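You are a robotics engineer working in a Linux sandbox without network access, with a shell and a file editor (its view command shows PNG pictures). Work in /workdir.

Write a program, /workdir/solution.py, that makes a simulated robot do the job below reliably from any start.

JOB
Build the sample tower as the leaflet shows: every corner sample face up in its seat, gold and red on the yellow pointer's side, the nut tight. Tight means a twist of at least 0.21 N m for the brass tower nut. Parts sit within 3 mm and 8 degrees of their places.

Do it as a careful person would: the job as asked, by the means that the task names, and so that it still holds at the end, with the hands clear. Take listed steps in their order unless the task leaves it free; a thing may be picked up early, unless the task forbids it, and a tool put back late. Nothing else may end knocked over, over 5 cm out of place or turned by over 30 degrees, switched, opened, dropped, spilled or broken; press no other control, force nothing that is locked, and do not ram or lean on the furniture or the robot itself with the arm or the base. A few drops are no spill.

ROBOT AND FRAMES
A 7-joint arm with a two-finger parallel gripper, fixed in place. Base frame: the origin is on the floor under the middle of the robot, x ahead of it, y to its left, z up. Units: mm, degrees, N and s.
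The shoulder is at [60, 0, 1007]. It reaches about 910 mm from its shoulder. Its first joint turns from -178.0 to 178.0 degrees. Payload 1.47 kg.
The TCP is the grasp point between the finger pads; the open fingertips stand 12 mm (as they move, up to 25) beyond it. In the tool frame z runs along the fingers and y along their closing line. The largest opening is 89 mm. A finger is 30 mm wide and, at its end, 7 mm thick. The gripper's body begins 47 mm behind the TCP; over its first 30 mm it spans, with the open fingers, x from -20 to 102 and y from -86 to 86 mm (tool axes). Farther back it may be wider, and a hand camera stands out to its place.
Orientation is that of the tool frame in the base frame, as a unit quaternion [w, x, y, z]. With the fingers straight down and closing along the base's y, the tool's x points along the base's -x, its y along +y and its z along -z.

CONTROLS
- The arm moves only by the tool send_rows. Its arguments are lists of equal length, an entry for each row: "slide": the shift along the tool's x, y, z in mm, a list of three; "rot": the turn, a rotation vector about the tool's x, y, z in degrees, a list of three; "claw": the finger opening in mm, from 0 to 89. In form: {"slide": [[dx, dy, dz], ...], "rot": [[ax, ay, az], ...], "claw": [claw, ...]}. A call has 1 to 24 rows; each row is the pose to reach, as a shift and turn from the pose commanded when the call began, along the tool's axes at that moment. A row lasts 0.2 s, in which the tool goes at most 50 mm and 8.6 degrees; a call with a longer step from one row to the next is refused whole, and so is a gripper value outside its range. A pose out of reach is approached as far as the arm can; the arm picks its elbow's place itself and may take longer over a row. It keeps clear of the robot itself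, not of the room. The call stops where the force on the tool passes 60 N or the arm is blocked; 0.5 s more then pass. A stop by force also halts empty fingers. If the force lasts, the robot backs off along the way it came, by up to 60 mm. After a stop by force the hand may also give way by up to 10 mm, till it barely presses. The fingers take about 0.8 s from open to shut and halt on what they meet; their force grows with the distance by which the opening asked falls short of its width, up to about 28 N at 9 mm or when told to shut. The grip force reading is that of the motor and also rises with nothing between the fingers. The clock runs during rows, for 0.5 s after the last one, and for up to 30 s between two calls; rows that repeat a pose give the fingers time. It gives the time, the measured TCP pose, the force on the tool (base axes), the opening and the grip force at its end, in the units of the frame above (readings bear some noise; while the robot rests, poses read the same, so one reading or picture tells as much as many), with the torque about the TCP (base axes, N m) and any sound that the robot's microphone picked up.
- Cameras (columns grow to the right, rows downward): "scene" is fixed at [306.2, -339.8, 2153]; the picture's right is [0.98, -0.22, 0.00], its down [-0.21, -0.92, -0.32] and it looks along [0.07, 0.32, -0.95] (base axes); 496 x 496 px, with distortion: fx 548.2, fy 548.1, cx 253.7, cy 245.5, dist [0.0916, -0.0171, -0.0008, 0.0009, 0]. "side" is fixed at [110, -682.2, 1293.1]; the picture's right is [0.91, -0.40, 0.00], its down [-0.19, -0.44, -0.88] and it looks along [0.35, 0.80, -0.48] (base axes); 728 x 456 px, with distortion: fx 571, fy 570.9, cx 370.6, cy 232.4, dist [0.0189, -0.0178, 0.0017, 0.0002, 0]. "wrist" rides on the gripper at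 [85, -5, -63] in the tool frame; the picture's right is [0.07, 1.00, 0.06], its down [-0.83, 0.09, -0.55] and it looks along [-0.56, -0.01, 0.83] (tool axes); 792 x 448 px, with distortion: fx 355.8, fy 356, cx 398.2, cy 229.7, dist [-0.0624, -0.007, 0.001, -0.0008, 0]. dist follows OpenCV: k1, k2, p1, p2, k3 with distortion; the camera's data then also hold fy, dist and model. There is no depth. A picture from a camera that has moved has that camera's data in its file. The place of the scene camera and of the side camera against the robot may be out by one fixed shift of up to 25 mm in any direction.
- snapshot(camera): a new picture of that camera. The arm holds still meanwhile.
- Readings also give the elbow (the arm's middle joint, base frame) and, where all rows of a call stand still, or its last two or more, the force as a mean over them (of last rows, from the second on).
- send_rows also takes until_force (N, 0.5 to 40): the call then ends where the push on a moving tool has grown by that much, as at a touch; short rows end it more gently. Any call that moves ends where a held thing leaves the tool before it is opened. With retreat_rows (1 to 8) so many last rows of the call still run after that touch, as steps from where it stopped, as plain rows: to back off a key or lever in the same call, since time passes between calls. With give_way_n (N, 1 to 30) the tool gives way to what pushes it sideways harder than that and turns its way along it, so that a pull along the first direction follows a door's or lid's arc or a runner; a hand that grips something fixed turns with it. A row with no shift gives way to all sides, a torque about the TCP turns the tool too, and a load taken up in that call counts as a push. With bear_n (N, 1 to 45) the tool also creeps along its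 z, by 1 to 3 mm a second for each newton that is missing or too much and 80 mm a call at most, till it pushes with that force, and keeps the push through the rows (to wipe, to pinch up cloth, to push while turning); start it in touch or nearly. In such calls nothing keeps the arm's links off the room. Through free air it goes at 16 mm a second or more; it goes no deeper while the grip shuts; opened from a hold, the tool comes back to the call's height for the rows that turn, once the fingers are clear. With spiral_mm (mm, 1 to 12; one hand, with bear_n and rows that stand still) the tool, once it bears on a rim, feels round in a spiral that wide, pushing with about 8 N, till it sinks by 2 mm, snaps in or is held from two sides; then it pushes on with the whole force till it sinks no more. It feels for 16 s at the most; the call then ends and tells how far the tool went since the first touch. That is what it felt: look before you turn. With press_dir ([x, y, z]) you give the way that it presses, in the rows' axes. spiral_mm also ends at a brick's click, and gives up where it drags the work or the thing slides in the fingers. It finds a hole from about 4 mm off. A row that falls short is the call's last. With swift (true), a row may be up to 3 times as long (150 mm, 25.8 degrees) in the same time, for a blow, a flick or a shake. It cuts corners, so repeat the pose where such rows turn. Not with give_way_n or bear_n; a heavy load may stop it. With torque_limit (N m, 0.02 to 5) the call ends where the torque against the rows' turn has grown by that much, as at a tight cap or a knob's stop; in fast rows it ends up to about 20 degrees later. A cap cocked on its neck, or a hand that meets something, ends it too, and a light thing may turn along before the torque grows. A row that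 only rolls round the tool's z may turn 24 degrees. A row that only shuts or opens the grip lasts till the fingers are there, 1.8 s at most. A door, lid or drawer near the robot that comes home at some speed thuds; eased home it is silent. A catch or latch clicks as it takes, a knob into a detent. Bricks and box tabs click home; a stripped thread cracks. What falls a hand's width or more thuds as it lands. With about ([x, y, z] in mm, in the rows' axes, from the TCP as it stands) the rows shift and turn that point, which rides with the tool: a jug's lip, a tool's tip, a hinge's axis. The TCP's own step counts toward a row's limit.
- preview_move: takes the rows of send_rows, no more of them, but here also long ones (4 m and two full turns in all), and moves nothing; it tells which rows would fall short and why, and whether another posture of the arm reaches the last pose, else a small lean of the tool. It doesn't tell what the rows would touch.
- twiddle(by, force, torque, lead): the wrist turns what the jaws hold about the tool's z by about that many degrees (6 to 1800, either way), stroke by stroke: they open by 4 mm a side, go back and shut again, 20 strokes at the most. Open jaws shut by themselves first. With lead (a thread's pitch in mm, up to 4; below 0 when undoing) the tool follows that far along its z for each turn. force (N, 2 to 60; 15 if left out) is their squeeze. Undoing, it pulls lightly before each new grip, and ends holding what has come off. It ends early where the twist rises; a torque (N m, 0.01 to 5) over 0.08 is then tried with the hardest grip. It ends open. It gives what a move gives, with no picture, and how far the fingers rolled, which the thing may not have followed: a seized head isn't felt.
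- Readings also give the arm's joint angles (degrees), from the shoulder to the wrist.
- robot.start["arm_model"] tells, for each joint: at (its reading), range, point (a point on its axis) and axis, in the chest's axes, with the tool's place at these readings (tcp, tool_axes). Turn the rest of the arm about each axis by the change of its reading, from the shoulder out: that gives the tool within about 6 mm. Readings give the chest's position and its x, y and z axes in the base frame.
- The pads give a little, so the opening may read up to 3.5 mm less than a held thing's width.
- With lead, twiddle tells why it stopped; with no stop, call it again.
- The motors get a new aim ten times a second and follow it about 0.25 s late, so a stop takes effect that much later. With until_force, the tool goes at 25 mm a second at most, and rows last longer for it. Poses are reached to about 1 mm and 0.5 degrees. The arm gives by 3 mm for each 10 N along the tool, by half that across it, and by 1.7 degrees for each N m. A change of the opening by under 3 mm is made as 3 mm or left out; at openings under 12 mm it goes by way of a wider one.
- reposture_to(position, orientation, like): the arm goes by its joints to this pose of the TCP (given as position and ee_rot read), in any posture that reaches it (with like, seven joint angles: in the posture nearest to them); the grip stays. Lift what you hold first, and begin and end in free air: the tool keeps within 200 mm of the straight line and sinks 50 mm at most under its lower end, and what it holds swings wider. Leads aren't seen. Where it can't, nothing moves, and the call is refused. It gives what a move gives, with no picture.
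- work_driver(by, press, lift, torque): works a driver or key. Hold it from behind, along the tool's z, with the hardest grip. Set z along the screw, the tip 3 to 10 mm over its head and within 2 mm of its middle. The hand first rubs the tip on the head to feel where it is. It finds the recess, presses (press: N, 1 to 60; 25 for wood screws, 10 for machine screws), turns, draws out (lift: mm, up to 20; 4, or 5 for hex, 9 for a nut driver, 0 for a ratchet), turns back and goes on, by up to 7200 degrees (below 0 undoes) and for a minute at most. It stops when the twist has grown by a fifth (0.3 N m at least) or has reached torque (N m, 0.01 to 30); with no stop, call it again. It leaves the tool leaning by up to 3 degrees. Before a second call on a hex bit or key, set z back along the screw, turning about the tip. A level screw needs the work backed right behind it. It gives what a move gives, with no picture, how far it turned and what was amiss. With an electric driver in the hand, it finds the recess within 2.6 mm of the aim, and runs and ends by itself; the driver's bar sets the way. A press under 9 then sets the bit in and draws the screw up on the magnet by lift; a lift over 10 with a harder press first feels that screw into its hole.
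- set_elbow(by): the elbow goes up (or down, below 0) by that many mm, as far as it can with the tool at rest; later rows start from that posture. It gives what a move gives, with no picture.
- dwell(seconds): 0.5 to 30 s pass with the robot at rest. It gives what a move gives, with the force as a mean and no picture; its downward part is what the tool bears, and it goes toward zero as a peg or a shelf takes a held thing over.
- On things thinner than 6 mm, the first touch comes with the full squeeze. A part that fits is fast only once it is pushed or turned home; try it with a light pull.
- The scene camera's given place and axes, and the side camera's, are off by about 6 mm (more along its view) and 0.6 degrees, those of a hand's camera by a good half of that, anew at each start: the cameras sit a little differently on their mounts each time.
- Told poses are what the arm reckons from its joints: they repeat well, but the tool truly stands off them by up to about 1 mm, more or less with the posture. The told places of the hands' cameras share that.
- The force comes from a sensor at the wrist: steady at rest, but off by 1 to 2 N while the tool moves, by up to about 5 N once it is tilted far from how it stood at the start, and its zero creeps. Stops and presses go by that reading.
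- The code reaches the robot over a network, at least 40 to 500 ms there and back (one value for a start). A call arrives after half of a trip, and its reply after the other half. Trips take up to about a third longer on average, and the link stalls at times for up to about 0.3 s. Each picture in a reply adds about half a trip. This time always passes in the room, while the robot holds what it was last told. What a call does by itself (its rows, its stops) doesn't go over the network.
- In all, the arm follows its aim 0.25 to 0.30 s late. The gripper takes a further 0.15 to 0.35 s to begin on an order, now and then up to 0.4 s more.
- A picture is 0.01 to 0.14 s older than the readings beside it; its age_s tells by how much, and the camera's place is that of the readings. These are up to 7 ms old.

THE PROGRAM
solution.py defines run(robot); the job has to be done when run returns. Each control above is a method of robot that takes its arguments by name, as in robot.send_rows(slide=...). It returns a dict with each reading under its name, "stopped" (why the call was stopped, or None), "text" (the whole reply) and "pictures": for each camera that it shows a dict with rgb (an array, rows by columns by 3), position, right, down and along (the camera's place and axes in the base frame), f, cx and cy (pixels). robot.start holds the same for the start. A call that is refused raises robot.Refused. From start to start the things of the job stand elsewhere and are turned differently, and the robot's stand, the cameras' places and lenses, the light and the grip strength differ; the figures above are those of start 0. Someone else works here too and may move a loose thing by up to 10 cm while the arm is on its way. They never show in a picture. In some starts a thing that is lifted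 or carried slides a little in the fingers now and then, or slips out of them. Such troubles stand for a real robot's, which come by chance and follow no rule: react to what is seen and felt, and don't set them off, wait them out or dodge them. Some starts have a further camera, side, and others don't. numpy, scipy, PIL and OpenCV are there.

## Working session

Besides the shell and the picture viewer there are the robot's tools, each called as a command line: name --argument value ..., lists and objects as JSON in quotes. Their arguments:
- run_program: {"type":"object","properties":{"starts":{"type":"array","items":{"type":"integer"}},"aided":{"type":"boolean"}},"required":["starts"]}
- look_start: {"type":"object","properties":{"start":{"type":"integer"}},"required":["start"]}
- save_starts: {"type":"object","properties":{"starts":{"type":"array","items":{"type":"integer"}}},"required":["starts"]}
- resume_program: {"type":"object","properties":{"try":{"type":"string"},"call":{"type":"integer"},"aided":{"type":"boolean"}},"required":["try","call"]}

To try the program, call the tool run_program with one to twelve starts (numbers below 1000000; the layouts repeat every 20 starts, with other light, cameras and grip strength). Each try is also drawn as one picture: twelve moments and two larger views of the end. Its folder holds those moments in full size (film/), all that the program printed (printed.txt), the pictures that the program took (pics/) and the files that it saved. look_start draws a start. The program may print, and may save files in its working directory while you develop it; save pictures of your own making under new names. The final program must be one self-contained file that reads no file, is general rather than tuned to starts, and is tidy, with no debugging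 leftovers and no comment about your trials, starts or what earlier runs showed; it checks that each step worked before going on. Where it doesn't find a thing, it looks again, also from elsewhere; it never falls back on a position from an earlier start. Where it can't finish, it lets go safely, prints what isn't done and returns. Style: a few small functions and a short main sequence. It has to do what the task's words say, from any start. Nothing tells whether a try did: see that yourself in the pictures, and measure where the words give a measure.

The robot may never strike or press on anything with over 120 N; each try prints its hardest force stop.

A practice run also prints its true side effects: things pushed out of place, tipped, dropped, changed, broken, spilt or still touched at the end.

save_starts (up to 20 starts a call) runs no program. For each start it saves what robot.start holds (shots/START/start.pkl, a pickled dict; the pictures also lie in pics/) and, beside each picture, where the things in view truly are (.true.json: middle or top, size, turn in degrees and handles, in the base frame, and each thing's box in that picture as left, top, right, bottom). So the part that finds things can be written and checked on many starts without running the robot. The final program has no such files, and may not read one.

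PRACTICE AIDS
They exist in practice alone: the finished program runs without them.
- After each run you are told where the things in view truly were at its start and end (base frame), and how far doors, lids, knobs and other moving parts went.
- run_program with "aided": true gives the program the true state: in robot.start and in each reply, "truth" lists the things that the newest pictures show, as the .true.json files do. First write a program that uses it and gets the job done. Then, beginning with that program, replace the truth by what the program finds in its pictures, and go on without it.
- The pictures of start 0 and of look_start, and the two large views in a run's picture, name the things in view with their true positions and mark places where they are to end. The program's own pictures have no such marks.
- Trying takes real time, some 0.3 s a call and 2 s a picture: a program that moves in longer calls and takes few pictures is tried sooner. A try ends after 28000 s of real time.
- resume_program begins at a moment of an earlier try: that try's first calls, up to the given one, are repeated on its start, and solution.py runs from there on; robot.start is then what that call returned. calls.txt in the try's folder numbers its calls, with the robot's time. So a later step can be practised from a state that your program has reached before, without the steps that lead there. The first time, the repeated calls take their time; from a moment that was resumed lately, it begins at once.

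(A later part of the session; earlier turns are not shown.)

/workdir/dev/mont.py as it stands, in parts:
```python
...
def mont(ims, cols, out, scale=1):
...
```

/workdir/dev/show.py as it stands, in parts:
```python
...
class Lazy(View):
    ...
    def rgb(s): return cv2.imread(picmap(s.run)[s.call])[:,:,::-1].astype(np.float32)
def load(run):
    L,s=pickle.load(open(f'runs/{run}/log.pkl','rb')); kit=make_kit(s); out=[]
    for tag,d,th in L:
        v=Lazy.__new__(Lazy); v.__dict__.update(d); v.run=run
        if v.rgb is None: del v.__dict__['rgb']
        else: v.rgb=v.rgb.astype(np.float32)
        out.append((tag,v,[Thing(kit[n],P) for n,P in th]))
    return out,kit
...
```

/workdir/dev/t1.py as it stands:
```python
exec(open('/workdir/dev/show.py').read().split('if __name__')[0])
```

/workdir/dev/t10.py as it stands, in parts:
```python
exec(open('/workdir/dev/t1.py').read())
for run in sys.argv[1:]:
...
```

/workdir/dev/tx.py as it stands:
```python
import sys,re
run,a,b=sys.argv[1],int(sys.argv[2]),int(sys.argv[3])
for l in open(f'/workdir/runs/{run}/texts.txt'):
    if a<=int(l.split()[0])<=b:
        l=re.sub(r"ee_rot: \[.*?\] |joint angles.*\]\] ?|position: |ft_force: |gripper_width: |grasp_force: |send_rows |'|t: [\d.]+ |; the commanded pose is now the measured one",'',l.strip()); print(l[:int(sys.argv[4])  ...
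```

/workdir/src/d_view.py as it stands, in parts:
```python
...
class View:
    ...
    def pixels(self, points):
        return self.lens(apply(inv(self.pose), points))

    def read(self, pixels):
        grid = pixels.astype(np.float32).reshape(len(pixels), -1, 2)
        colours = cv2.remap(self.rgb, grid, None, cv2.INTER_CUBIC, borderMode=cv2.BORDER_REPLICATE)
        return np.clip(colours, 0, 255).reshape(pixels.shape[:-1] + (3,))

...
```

```bash
cd /workdir && grep -A40 '^nut at' runs/022_start12/trace.txt | cut -c1-120 | head -14; python3 - <<'E'
exec(open('/workdir/dev/t1.py').read())
run='022_start12'; L,kit=load(run)
red=[th[0] for g,v,th in L if g=='check' and th[0].kind.name=='medium red sample'][0]
ims=[]
for k in (193,194,201,202,207,209,210):
    v=L[k][1]; p=v.pixels(red.middle).astype(int); r=int(v.focal[0]*.27)
    im=sq(v.rgb[max(0,p[1]-r):p[1]+r,max(0,p[0]-r):p[0]+r,::-1].astype(np.uint8),380); cv2.putText(im,f'{k} {L[k][0]} @{v.call}',(5,18),0,.6,(0,0,255),2); ims.append(im)
mont(ims,4,'v/a.png')
E
```

```text
nut at [422.3 384.5 749.8] tilt 0.00 0.72 @527
  plan 0.03 30.88 inf @527
  pre [ 0.3  0.1 -0.1 -0.  -0.   0. ] 0.85 room 30.00 #206 @530
  down None [ 0.2  0.4 -0.3  0.   0.1 -0.1] [ 30.  28.  18. 114. -13.  39. -79.] @531
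  route [  0   0   0   0   0   0 135 180 180 180 180 182] 0.00 5 @533
  inhand [ 0.  -0.3 -0.1 -0.  -0.  -0. ] 0.90 31.20 #207 @535
  rod [-0.1  0.5  0. ] 0.81 #208 @535
  lower False [-0.2  0.3  0.  -0.   0.  -0.1] [-0.7  0.2 -1.3] @536
  lower True [ 0.1  0.2 10.  -0.   0.  -0.1] [-1.   0.3  0. ] @537
! spiral None [ 1.4 -3.5 -1.2] [0.3 4.  4.9] @538
  twiddle 1150.00 None [545.6  18.8 960.7] [-0.7  0.3  0. ] @539
  twiddle 900.00 None [545.3  19.2 958.4] [-1.   0.5 -0.4] @540
  twiddle 428.00 the twist at the wrist rose to the torque asked for [545.7  19.1 955.6] [-0.9  0.5 -0.4] @541
  twiddle 0.00 the twist at the wrist rose to the torque asked for [545.7  19.1 955.6] [-0.9  0.2 -0.6] @542
```

View /workdir/v/a.png

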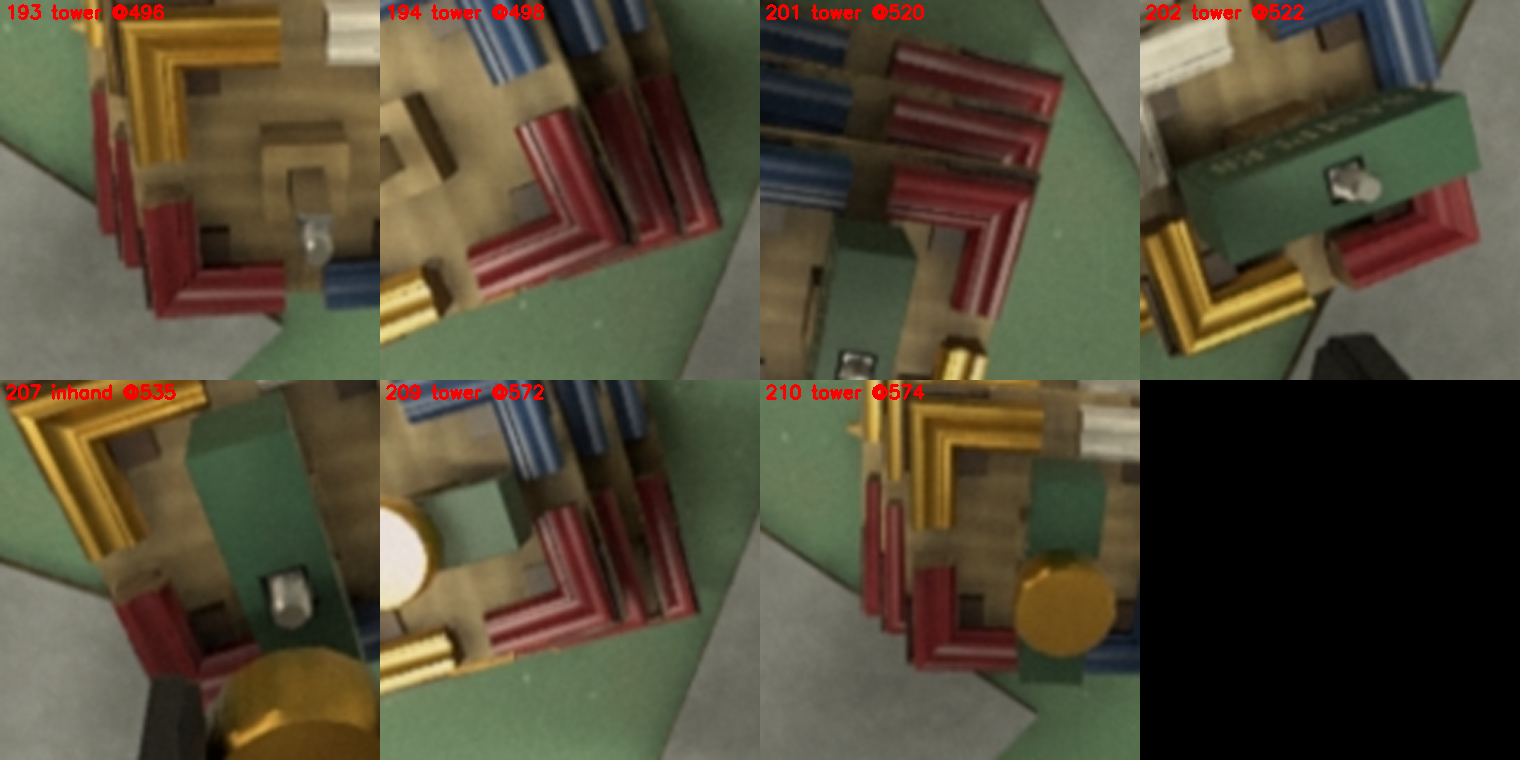

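```bash
cd /workdir && for r in runs/02[12]_* runs/017_* runs/016_start1; do x=$(grep -B3 -m1 twiddle $r/trace.txt | grep 'lower\|spiral\|twiddle' | tail -n +2 | sed 's/ @.*//; s/  */ /g' | tr '\n' ' '); [ -n "$x" ] && echo ${r#runs/} $(grep '^cal' $r/trace.txt | sed 's/.*\] \([01]\.[0-9]*\) .* f .*/\1/') $x $(grep twiddle $r/trace.txt | awk '{s+=$2} END {print s}') $(grep CHECK $r/trace.txt | tail -1 | sed 's/[][]/ /g' | awk '{print $4}'); done | cut -c1-200;  grep -h 'spiral' runs/022_*/trace.txt | wc -l; python3 dev/tx.py 022_start12 538 538 | cut -c1-700
```

```text
021_start15 1.007 lower True [-1.2 -0.4 6. -0.1 0.2 -0.1] [0.3 2.2 0.4] twiddle 960.00 None [591.2 266.5 959.1] [0.5 0.2 0.5] 1751 1.2
021_start4 0.971 lower True [-1. -0.2 7.8 0. -0.2 -0. ] [-0.3 -1.7 0.1] twiddle 1110.00 None [575.7 201.3 956.9] [-0.2 -0.8 -0.8] 2295 1.3
022_start10 1.031 lower True [ 0.3 0.2 8. -0.2 -0.2 -0.2] [-0.8 -1.1 -0.1] twiddle 1000.00 None [530.9 67. 961. ] [-0.4 -0.4 0.1] 1772 2.1
022_start11 0.982 lower True [-0.4 -0.2 7.3 -0. 0.2 -0.1] [-0.9 -0.6 0.9] twiddle 1030.00 None [609.9 199. 939. ] [-0.9 -0.4 0.4] 1863 0.2
022_start12 1.043 lower True [ 0.1 0.2 10. -0. 0. -0.1] [-1. 0.3 0. ] ! spiral None [ 1.4 -3.5 -1.2] [0.3 4. 4.9] twiddle 1150.00 None [545.6 18.8 960.7] [-0.7 0.3 0. ] 2478 1.4
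022_start13 1.021 lower True [ 0. -0.1 8.2 0.1 -0.1 -0. ] [ 0.1 0.9 -1.2] twiddle 1100.00 None [478.6 250.1 947.1] [-0.6 0.2 0.3] 2062 0.9
022_start19 1.013 lower True [ 0.2 0.8 9.4 0.2 -0. -0.3] [-0.4 0.2 1. ] ! spiral None [ 0.6 -0.2 -2.1] [-2.1 -3.5 10.4] twiddle 1070.00 None [561.3 235.7 946.8] [-0.7 0.1 0.7] 2177 1.8
022_start2 1.053 lower True [ 0.5 -1. 9.5 -0. 0. -0. ] [ 0.5 -0.4 0.9] twiddle 1000.00 None [544.6 235. 971.2] [ 1.1 -0.3 0.3] 2189 -0.3
022_start3 0.985 lower True [ 0.6 0.7 9.4 -0.1 -0.1 0.1] [ 0.3 -0.1 0.7] ! spiral None [ 3.2 -0.4 -0.1] [-0.4 3.5 6.6] twiddle 1090.00 None [513.5 72. 955.8] [1. 0.1 0.2] 2454 0.9
022_start6 1.017 lower True [ 0.4 -0.4 8.7 0.3 -0.1 0. ] [-0.4 0. 0.6] twiddle 1060.00 None [614.2 30.3 948.6] [-0.2 0. 0.3] 1971 1.5
022_start7 0.974 lower True [-0.4 0.4 8.5 -0. -0.3 0.1] [-0.5 -0.3 0.4] twiddle 1030.00 None [399. 192.2 951. ] [-0.1 -0.4 0.1] 2568 1.1
022_start9 1.008 lower True [ 0.1 0.6 9.3 0.3 -0.1 -0.3] [0.3 0.3 0.4] ! spiral None [ 2.3 -3.3 -1.9] [3. 4.5 5.3] twiddle 1020.00 None [487. 239.4 958.3] [0.3 0.3 0.1] 2296 1.5
017_start14 1.000 lower True [ 0.5 0.2 8.4 0.1 -0.2 -0.4] [ 1.5 -0.6 0.2] twiddle 990.00 None [496.4 42.6 942. ] [ 1. -0.5 0. ] 1974 0.6
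017_start16 0.979 lower True [ 0.5 -0.2 10.5 -0.3 -0.2 -0.3] [ 0.5 -1.1 -0.1] ! spiral None [-0.2 0.5 -1. ] [ 1.2 -1.1 6.6] twiddle 1100.00 None [468. 348.3 947.5] [ 0.2 -0.8 -0.7] 2479 1.3
017_start17 1.037 lower True [-0.1 -0.5 8.7 -0.1 -0.1 -0.2] [-0.2 -0.2 0.1] twiddle 960.00 None [591.6 94.2 966.5] [-0.4 -0.3 -0.2] 2103 1.6
017_start5 0.990 lower True [ 0.8 -0.8 9.1 -0. -0.2 -0.1] [-0.4 0.6 -0.2] ! spiral None [ 0.2 0.1 -1.9] [2.5 6.6 6.4] twiddle 1060.00 None [667. 260.8 954.7] [-0.3 0.9 -0.3] 2618 -0.
016_start1 1.044 lower True [-0.6 0.1 7.8 -0.2 -0. -0. ] [-0.1 -1.6 -3.7] twiddle 1050.00 None [430.2 166. 965. ] [ 0.4 -0.4 0.2] 2156 0.8
17
538 {claw: 2, bear_n: 8, spiral_mm: 3, press_dir: [-0.0014883557170164662, 0.0013363193803319889, 0.9999979995218857]} | [545.3, 20.0, 964.9] [0.3, 4.0, 4.9] mean force: [-1.38, -0.3, 6.5] t
```

```bash
cd /workdir && grep -A22 '^! 883' runs/022_start18/trace.txt | grep -v '^ @\|Trouble' | cut -c1-120; grep -B8 -A3 -m1 'overview for small white' runs/022_start18/trace.txt | grep inspect; grep '^found' runs/022_start{8,18}/trace.txt; grep -A200 '^! 1126' runs/022_start8/trace.txt | grep '^!\|plan' | cut -c1-120 | head -12
```

```text
! 883.00 small white sample : the arm did not get where it should (stopped in row 24: the held thing [433.  58. 939.] 30
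  tower [ 0.3  0.1  0.2  0.   0.  -0.1] 0.86 0.86 #154 @422
  tier on foot [  0.   -0.1 131.5   0.1  -0.   90. ] colour 0.01 0.08 @422
  CHECK [ 0.8  0.7 -5.3 -0.8 -0.4  0.6] 0.53 0.68 #155 @422
 inspect [444.5  48.9 750.4] 6 / 6 #157 @429
 inspect [256.1 252.2 772.6] 5 / 6 #159 @434
! not there small white sample [256.1 252.2 772.6] @434
! overview for small white sample @434
 inspect [357.5  62.6 750.2] 6 / 6 #161 @461
small white sample at [357.4  62.  757.1] tilt 180.00 0.80 @461
  plan inf None inf @461
! 997.90 small white sample : there is no way to take the small white sample [353.  70. 873.] 88.30 @461
  tower [-0.4 -0.3 -0.2  0.   0.  -0.1] 0.90 0.82 #163 @470
  tier on foot [  0.1  -0.1 131.6   0.1  -0.   90.2] colour 0.09 0.12 @470
  CHECK [ 2.4 -0.7 -3.5 -0.8 -0.   0.2] 0.46 0.68 #164 @470
 inspect [357.4  62.  749.5] 6 / 6 #166 @477
small white sample at [357.5  61.8 757.1] tilt 180.00 0.79 @477
  plan inf None inf @477
! 1041.10 small white sample : there is no way to take the small white sample [363.  56. 872.] 88.30 @477
 inspect [ 363.1 -288.3  760.1] 6 / 6 #151 @407
runs/022_start8/trace.txt:found 20 [] #15 @42
runs/022_start18/trace.txt:found 20 [] #15 @39
! 1126.80 small gold sample : the arm did not get where it should (stopped in row 24: the held thing [577.   4. 886.] 32
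! weak small gold sample at [604.1  75.3 761.7] tilt 180.00 0.66 @573
! overview for small gold sample @573
! not there small gold sample [ 686.5 -516.6  744.3] @598
! not there small gold sample [895.6 431.9 751.9] @621
! overview for small gold sample @621
! not there small gold sample [ 285.5 -429.8  749.7] @646
! not there small gold sample [350.6  19.3 770.4] @660
! weak small gold sample at [855.5 264.  767.3] tilt 90.00 0.63 @668
! not there small gold sample [847.6 264.3 767.3] @676
  plan inf None inf @682
! 1470.80 small gold sample : there is no way to take the small gold sample [655.  92. 938.] 88.80 @682
```

```bash
cd /workdir && ls && wc -l src/*.py
```

```text
dev
pics
runs
shots
solution.py
src
start0
v
   87 src/a_geom.py
   80 src/b_shape.py
   74 src/c_parts.py
  163 src/d_view.py
  354 src/e_find.py
  133 src/f_arm.py
  117 src/g_plan.py
  245 src/h_bench.py
  333 src/i_task.py
 1586 total
```

```bash
cd /workdir && cat src/i_task.py
```

```text
# ---------------------------------------------------------------- picking up and putting down

def pick(bench, part, grasp):
    arm = bench.arm
    room = bench.planner(part).room(grasp.start @ grasp.hold, grasp.width + 6)
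    bench.travel(raised(grasp.start @ grasp.hold, 38), min(89, grasp.width + np.clip(3 + room, 6, 14)))
    others = [thing for thing in bench.loose if 0 < np.linalg.norm(thing.middle - part.middle) < 150]
    view = arm.look()
    seen = refit(Thing(part.kind, grasp.start), [view], (0.8, 0.8, 0.4, 0, 0, 0.8), screens=others)
    say('  pre', six(inv(grasp.start @ grasp.hold) @ seen.pose @ grasp.hold), seen.score, 'room', room, keep('pre', [view], [seen]))  #D
    if seen.score < 0.45 or apart(seen.pose, grasp.start)[0] > 4:
        raise Trouble(f"the {part.kind.name} is no longer where it was")
    hand = seen.pose @ grasp.hold
    reply = arm.move(hand, until_force=5)
    say('  down', reply['stopped'], six(inv(hand) @ arm.pose), arm.joints.round())  #D
    if apart(arm.pose, hand)[0] > 3:
        raise Trouble(f"the fingers met something beside the {part.kind.name}")
    arm.follow([arm.pose if reply["stopped"] else hand] * 3, 0)
    if abs(arm.opening - grasp.width) > 4:
        raise Trouble(f"the fingers did not close on the {part.kind.name}")
    bench.loose.remove(part)
    bench.held, bench.grasp = Thing(part.kind, inv(arm.pose) @ seen.pose), grasp
    if arm.move(raised(arm.pose, 38), step=13)["stopped"] or not holding(bench):
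        raise Trouble(f"the {part.kind.name} was not lifted")


def holding(bench):
    return bench.held is not None and bench.arm.opening > bench.grasp.width - 5


def in_hand(bench, view):
    """Measures how the held part sits in the fingers, and returns it as it stands in the room."""
    arm, kind = bench.arm, bench.held.kind
    part = Thing(kind, arm.pose @ bench.held.pose)
    frame = shift(*apply(arm.pose, Z * fingertip(arm.opening))) @ turn(Z * split(arm.pose)[0])
    spread = np.array((0.8, 0.6, 3, 0.7, 2, 0.7) if kind.period else (0.2, 0.6, 3, 0.3, 0.5, 0))
    seen = refit(part, [view], spread, frame)
    if seen.score < 0.65:
        wide = refit(refit(part, [view], (4, 0.6, 4, 1, 8, 1), frame), [view], spread, frame)
        seen = wide if wide.score > seen.score + 0.08 else seen
    d = six(inv(frame) @ seen.pose @ inv(part.pose) @ frame)  #D
    say('! slid ' + kind.name if np.abs(d).max() > 2.5 else '  inhand', d, seen.score, arm.opening, keep('inhand', [view], [seen]))  #D
    if not holding(bench) or seen.score < 0.4:
        raise Trouble(f"the {kind.name} does not sit in the fingers")
    bench.held.pose = inv(arm.pose) @ seen.pose
    return seen


def lower(bench, goal, past, force=5):
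    """Takes the held part straight toward a pose and a little past it, till it touches; returns the way left."""
    reply = bench.arm.move(raised(goal, -past) @ inv(bench.held.pose), until_force=force)
    say('  lower', bool(reply['stopped']), six(inv(goal) @ bench.arm.pose @ bench.held.pose), bench.arm.force)  #D
    if not holding(bench):
        raise Trouble(f"the {bench.held.kind.name} slipped out")
    return (bench.arm.pose @ bench.held.pose - goal)[2, 3]


def feel_for_hole(arm, width):
    p = arm.pose  #D
    reply = arm.follow([arm.pose] * 2, bear_n=8, spiral_mm=width, press_dir=(-arm.pose[2, :3]).tolist())
    say('! spiral', reply['stopped'], (arm.pose - p)[:3, 3], arm.force)  #D


def release(bench, gap):
    arm = bench.arm
    arm.follow([arm.pose] * 4, min(89, max(arm.opening, bench.grasp.width) + gap))
    bench.held = None
    arm.move(raised(arm.pose, 15) @ shift(z=-25), step=12)


def put_down(bench, pose):
    """Sets the held part down on the table."""
    kind = bench.held.kind
    bench.travel(raised(pose, 30) @ inv(bench.held.pose))
    lower(bench, pose, 10)
    bench.loose.append(Thing(kind, bench.arm.pose @ bench.held.pose, 0.8))
    release(bench, 8)


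def plan(bench, planner, part):
    """The best grasp that takes a part straight to the tower."""
    goals = places(bench, part.kind)
    drop = 40 if part.kind.form == "sample" else (above_rod(bench, goals[0], 32) - goals[0])[2, 3]
    return planner.best(planner.takes(part, goals[0], LEANS[part.kind.form]), goals, drop)


def free_poses(bench, part, rest):
    """Poses in which a part could rest so on the table, clear of all else; the handiest first."""
    kind, (attitude, period) = part.kind, rest
    standing = np.vstack([thing.points for thing in bench.loose + bench.tower if thing is not part] + [bench.clutter])[::2]
    box = np.array([(kind.blob.corners.min(0), kind.blob.corners.max(0))])
    spots = bench.table.flat_spots(kind.radius, bench.tower[0].pose[2, 3])
    spots = spots[cKDTree(standing[:, :2]).query(spots[:, :2])[0] > max(0.7 * kind.radius + 8, min(kind.radius + 30, 70))]
    way = np.abs(np.linalg.norm((spots - bench.arm.shoulder)[:, :2], axis=1) - 500) + 0.3 * np.linalg.norm(spots - part.middle, axis=1)
    for spot in spots[np.argsort(way + 80 * (spots[:, 2] != bench.table.level))[:60]]:
        for angle in range(0, period or 1, 15 if kind.form == "tier" else 45):
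            pose = shift(*spot) @ turn(Z * angle) @ attitude
            if clearance(pose, box, standing * (1, 1, 0) + Z * spot[2]) > 7:
                yield pose


def plan_regrasp(bench, planner, part):
    """A grasp that sets a part down where, or how, it can be taken better; its cost includes the step after."""
    def onward(moved):
        cost = plan(bench, planner, moved).cost
        if cost > 10 and tilt(moved.pose) > 45:
            uprights = [shift(*moved.middle[:2], bench.table.level) @ turn(Z * angle) for angle in range(0, 360, 45)]
            cost = min(cost, 10 + planner.best(planner.takes(moved, uprights[0], REGRASP_LEANS), uprights, 30).cost)
        return cost

    best = Grasp(np.inf)
    for rest in part.kind.rests if tilt(part.pose) > 45 else part.kind.rests[:1]:
        takes = planner.takes(part, rest[0], REGRASP_LEANS)[:20]
        for tried, pose in enumerate(free_poses(bench, part, rest) if takes else ()):
            grasp = planner.best(takes, [pose], 30)
            if grasp.cost < best.cost:
                best = min(best, grasp._replace(cost=grasp.cost + onward(Thing(part.kind, pose))), key=lambda way: way.cost)
            if best.cost < 2 + 0.2 * tried:
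                break
    return best


# ---------------------------------------------------------------- building

def seat(kind, tier_pose, foot):
    """Where a sample belongs on its tier."""
    quarters = round(bearing((inv(tier_pose) @ foot.pose)[:2, 0]) / 90)
    way_out = (TIERS[kind.size][0] - 3.37 - SAMPLES[kind.size][0] / 2) * kind.scale
    return tier_pose @ turn(Z * (90 * quarters + SEAT_TURNS[kind.colour])) @ shift(way_out, way_out, PLATE * kind.scale)


def places(bench, kind):
    """The equally good poses that a part may have on the tower."""
    foot = bench.tower[0]
    if kind.form == "sample":
        return [levelled(Thing(kind, seat(kind, top_floor(bench.tower)[0].pose, foot))).pose]
    height = FOOT_TOP * kind.scale + sum(t.kind.height for t in bench.tower[1:] if t.kind.form != "sample")
    return [foot.pose @ shift(z=height) @ turn(Z * angle) for angle in range(90, 450, kind.period or 15)]


def above_rod(bench, goal, gap):
    foot = bench.tower[0]
    return raised(goal, foot.pose[2, 3] + foot.kind.height + gap - goal[2, 3])


def aim_at_rod(bench):
    """Brings the held part just over the rod's top; returns its place on the tower as seen from there."""
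    goal = bench.grasp.goal
    bench.travel(above_rod(bench, goal, 32) @ inv(bench.held.pose))
    view = bench.arm.look()
    part = in_hand(bench, view)
    if part.kind.form != "tier":          # a tier hides the tower
        move, support = tower_move(bench.tower, [view], (0.7, 0.7, 0.3, 0, 0, 0.2), screens=[part])
        say('  rod', (move @ goal - goal)[:3, 3], support, keep('rod', [view], bench.tower[:1] + top_floor(bench.tower)))  #D
        if support < 0.45:
            raise Trouble("the tower is no longer where it was")
        goal = move @ goal
    lower(bench, above_rod(bench, goal, 4), 0)
    return goal


def thread(bench):
    """Slides the held part down the rod and lets it go at the bottom."""
    arm, kind, goal = bench.arm, bench.held.kind, aim_at_rod(bench)
    for _ in range(4):
        left = lower(bench, goal, 2, 6)
        if left < 12 and (left > 2.5 or kind.form == "tier"):
            view = arm.look()
            part = in_hand(bench, view)
            left = (part.pose - goal)[2, 3]
            rod = refit(bench.tower[0], [view], (1, 1, 0.3, 0, 0, 0.2), screens=[part] + bench.tower[1:])
            say('  on rod', rod.score, keep('onrod', [view], [rod]))  #D
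            if kind.form == "tier" and rod.score < 0.3:
                raise Trouble(f"the {kind.name} missed the rod")
        if left < 2.5:
            release(bench, 10)
            return
        feel_for_hole(arm, 4)
    raise Trouble(f"the {kind.name} does not go down the rod")


def lay(bench):
    """Lowers the held sample into its seat, measured anew on the way down."""
    arm, kind, (tier, *placed) = bench.arm, bench.held.kind, top_floor(bench.tower)
    bench.travel(raised(bench.grasp.goal, 40) @ inv(bench.held.pose))
    for attempt in range(4):
        view = arm.look()
        seen = refit(tier, [view], (1, 1, 0.3, 0.4, 0.4, 1), screens=[in_hand(bench, view), bench.tower[0]] + placed)
        goal = seat(kind, seen.pose, bench.tower[0])
        say('  tier', six(inv(bench.grasp.goal) @ goal), seen.score, keep('tier', [view], [seen]))  #D
        if seen.score < 0.5:
            raise Trouble("the tower is no longer where it was")
        if attempt and lower(bench, goal, 0.7) < 2:
            release(bench, 5)
            return
        lower(bench, goal, -9)
    raise Trouble(f"the {kind.name} does not go into its seat")


def run_down(arm):
    """Spins the nut down its thread with a light grip, till it stops at the first stroke."""
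    for _ in range(7):
        reply = arm.note(arm.robot.twiddle(by=1800, force=8, torque=0.07, lead=PITCH))
        say('  twiddle', reply.get('fingers rolled'), reply['stopped'], arm.pose[:3, 3], arm.force)  #D
        if reply["stopped"] and abs(reply["fingers rolled"]) < 60:
            return
    raise Trouble("the nut does not run down")


def twist(bench, goal, torque, push):
    """Turns the nut on a little while pressing the tower onto the table; tells whether the twist rose to the torque."""
    arm = bench.arm
    azimuth, _, _, heading = arm.polar(arm.pose)[:4]
    hand = hand_at(apply(goal, Z * (4 + fingertip(bench.grasp.width))),
                   azimuth + np.clip(wrap(heading + arm.joints[6]) - arm.joints[6], -120, 120))
    arm.follow(arm.arc(arm.pose, raised(hand, 8)), 45)
    arm.move(hand)
    arm.follow([hand] * 4, 0)
    reply = arm.follow([arm.pose @ turn(Z * max(0, 2 * k)) for k in range(-2, 11)], bear_n=push, torque_limit=torque)
    say('  tighten', torque, push, reply['stopped'], six(inv(hand) @ arm.pose), arm.force, '%.2f' % arm.torque[2], arm.opening)  #D
    felt = "torque" in (reply["stopped"] or "") and abs(arm.opening - bench.grasp.width) < 4
    arm.follow([arm.pose] * 3, 45)
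    arm.move(raised(arm.pose, 15))
    return felt


def screw(bench):
    """Puts the held nut on the stud, runs it down and twists it tight, pressing harder if the tower turns along."""
    arm, goal = bench.arm, aim_at_rod(bench)
    if lower(bench, goal, -4) > 9 * bench.held.kind.scale:
        feel_for_hole(arm, 3)
    bench.held, felt, turned = None, 0, 0.0
    run_down(arm)
    for torque in (0.30, 0.33, 0.30, 0.30, 0.28, 0.27, 0.26, 0.25):
        felt += twist(bench, goal, torque, min(4.5 + 0.4 * turned, 9))
        move, _ = tower_move(bench.tower, [arm.look()], (1, 1, 0.3, 0, 0, 5), screens=[Thing(bench.kit["nut"], goal)])
        for thing in bench.tower:
            thing.pose = move @ thing.pose
        bench.tight, turned = felt > 0, turned + abs(rotvec(move)[2])
        say('  turned', turned, _)  #D
        if felt == 2 or turned > 15:
            break


def install(bench, kind):
    """Takes a part to the tower, first setting it down afresh as often as that is needed."""
    for _ in range(5):
        part = bench.locate(kind)
        planner = bench.planner(part)
        grasp = plan(bench, planner, part)
        detour = plan_regrasp(bench, planner, part) if grasp.cost > 7 else Grasp(np.inf)
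        say('  plan', grasp.cost, grasp.width, detour.cost)  #D
        if grasp.cost < min(detour.cost + 4, 30):
            pick(bench, part, grasp)
            return {"sample": lay, "nut": screw}.get(kind.form, thread)(bench)
        if detour.cost > 45:
            break
        say('! regrasp', kind.name, tilt(part.pose), tilt(detour.goal), detour.goal[:3, 3])  #D
        pick(bench, part, detour)
        put_down(bench, detour.goal)
    raise Trouble(f"there is no way to take the {kind.name}")


def back_off(bench):
    """Puts back what the hand still holds, or else notes where it was lost, and withdraws."""
    arm = bench.arm
    arm.note(arm.robot.dwell(seconds=1.0))
    if holding(bench):
        try:
            put_down(bench, bench.grasp.start)
        except Trouble:
            arm.note(arm.robot.dwell(seconds=1.0))
    if holding(bench):
        arm.move(raised(arm.pose, -300), until_force=4)
    if bench.held:
        below = np.r_[apply(arm.pose, bench.held.middle)[:2], bench.table.level]
        bench.held, bench.lost_at = None, [below] + [tier.middle for tier in top_floor(bench.tower)[:1]]
    arm.follow([arm.pose] * 3, min(89, arm.opening + 6))
    bench.stand_back()


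def check(bench, kind, least):
    """Counts a part to the tower if it is seen in its place, with at least that share of its outline."""
    part = Thing(kind, places(bench, kind)[0])
    views, coloured = bench.measure_tower(newcomers=[part]), True
    if kind.form == "sample":
        tier, *placed = top_floor(bench.tower)
        tier.pose = refit(tier, views, (0.7, 0.7, 0.5, 1, 1, 1.5), screens=bench.tower[:1] + placed + [part]).pose
        part.pose = seat(kind, tier.pose, bench.tower[0])
        coloured = max(top.overlap(part, top.uncovered(placed))[0] for top in bench.tops(views, part.pose[2, 3])) > 0.25
        say('  tier on foot', six(inv(bench.tower[0].pose) @ tier.pose), 'colour', *[top.overlap(part, top.uncovered(placed))[0] for top in bench.tops(views, part.pose[2, 3])])  #D
    seen = refit(part, views, (1.5, 1.5, 2, 2, 2, 2), screens=bench.tower)
    say('  CHECK', six(inv(part.pose) @ seen.pose), seen.score, least, keep('check', views[:1], [seen]))  #D
    if coloured and seen.score > least and kind.alike(part.pose, seen.pose, 2.5, 4.5):
        bench.tower, bench.lost_at = bench.tower + [seen], []
        return True
    bench.lost_at.append(seen.middle)
    return False


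def add(bench, kind):
    """Adds a part to the tower, trying again after a mishap."""
    for _ in range(6):
        try:
            if abs(bench.arm.joints[2]) > 60:
                bench.stand_back()
            install(bench, kind)
            least = 0.5
        except (Trouble, bench.arm.robot.Refused) as trouble:
            print(f"Trouble with the {kind.name}: {trouble}")
            say('!', bench.arm.reply['t'], kind.name, ':', str(trouble)[:70], bench.arm.pose[:3, 3].round(), bench.arm.opening)  #D
            back_off(bench)
            least = 0.68
        if check(bench, kind, least):
            return
        say('! not in place' * (least < .6))  #D
    raise Trouble(f"the {kind.name} could not be put in its place")


def run(robot):
    bench = Bench(robot)
    STATE['bench'] = bench  #D
    try:
        bench.survey()
        bench.measure_tower(3)
        while bench.needed:
            add(bench, bench.needed[0])
        bench.stand_back()
    except (Trouble, robot.Refused) as trouble:
        print("Stopped:", trouble)
        bench.arm.move(raised(bench.arm.pose, 40), min(89, bench.arm.opening + 6), until_force=10)
    undone = [kind.name for kind in bench.needed] + ["tightening the nut"] * (not bench.tight)
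    print("Not done: " + ", ".join(undone) if undone else "The tower is built and the nut is tight.")
```

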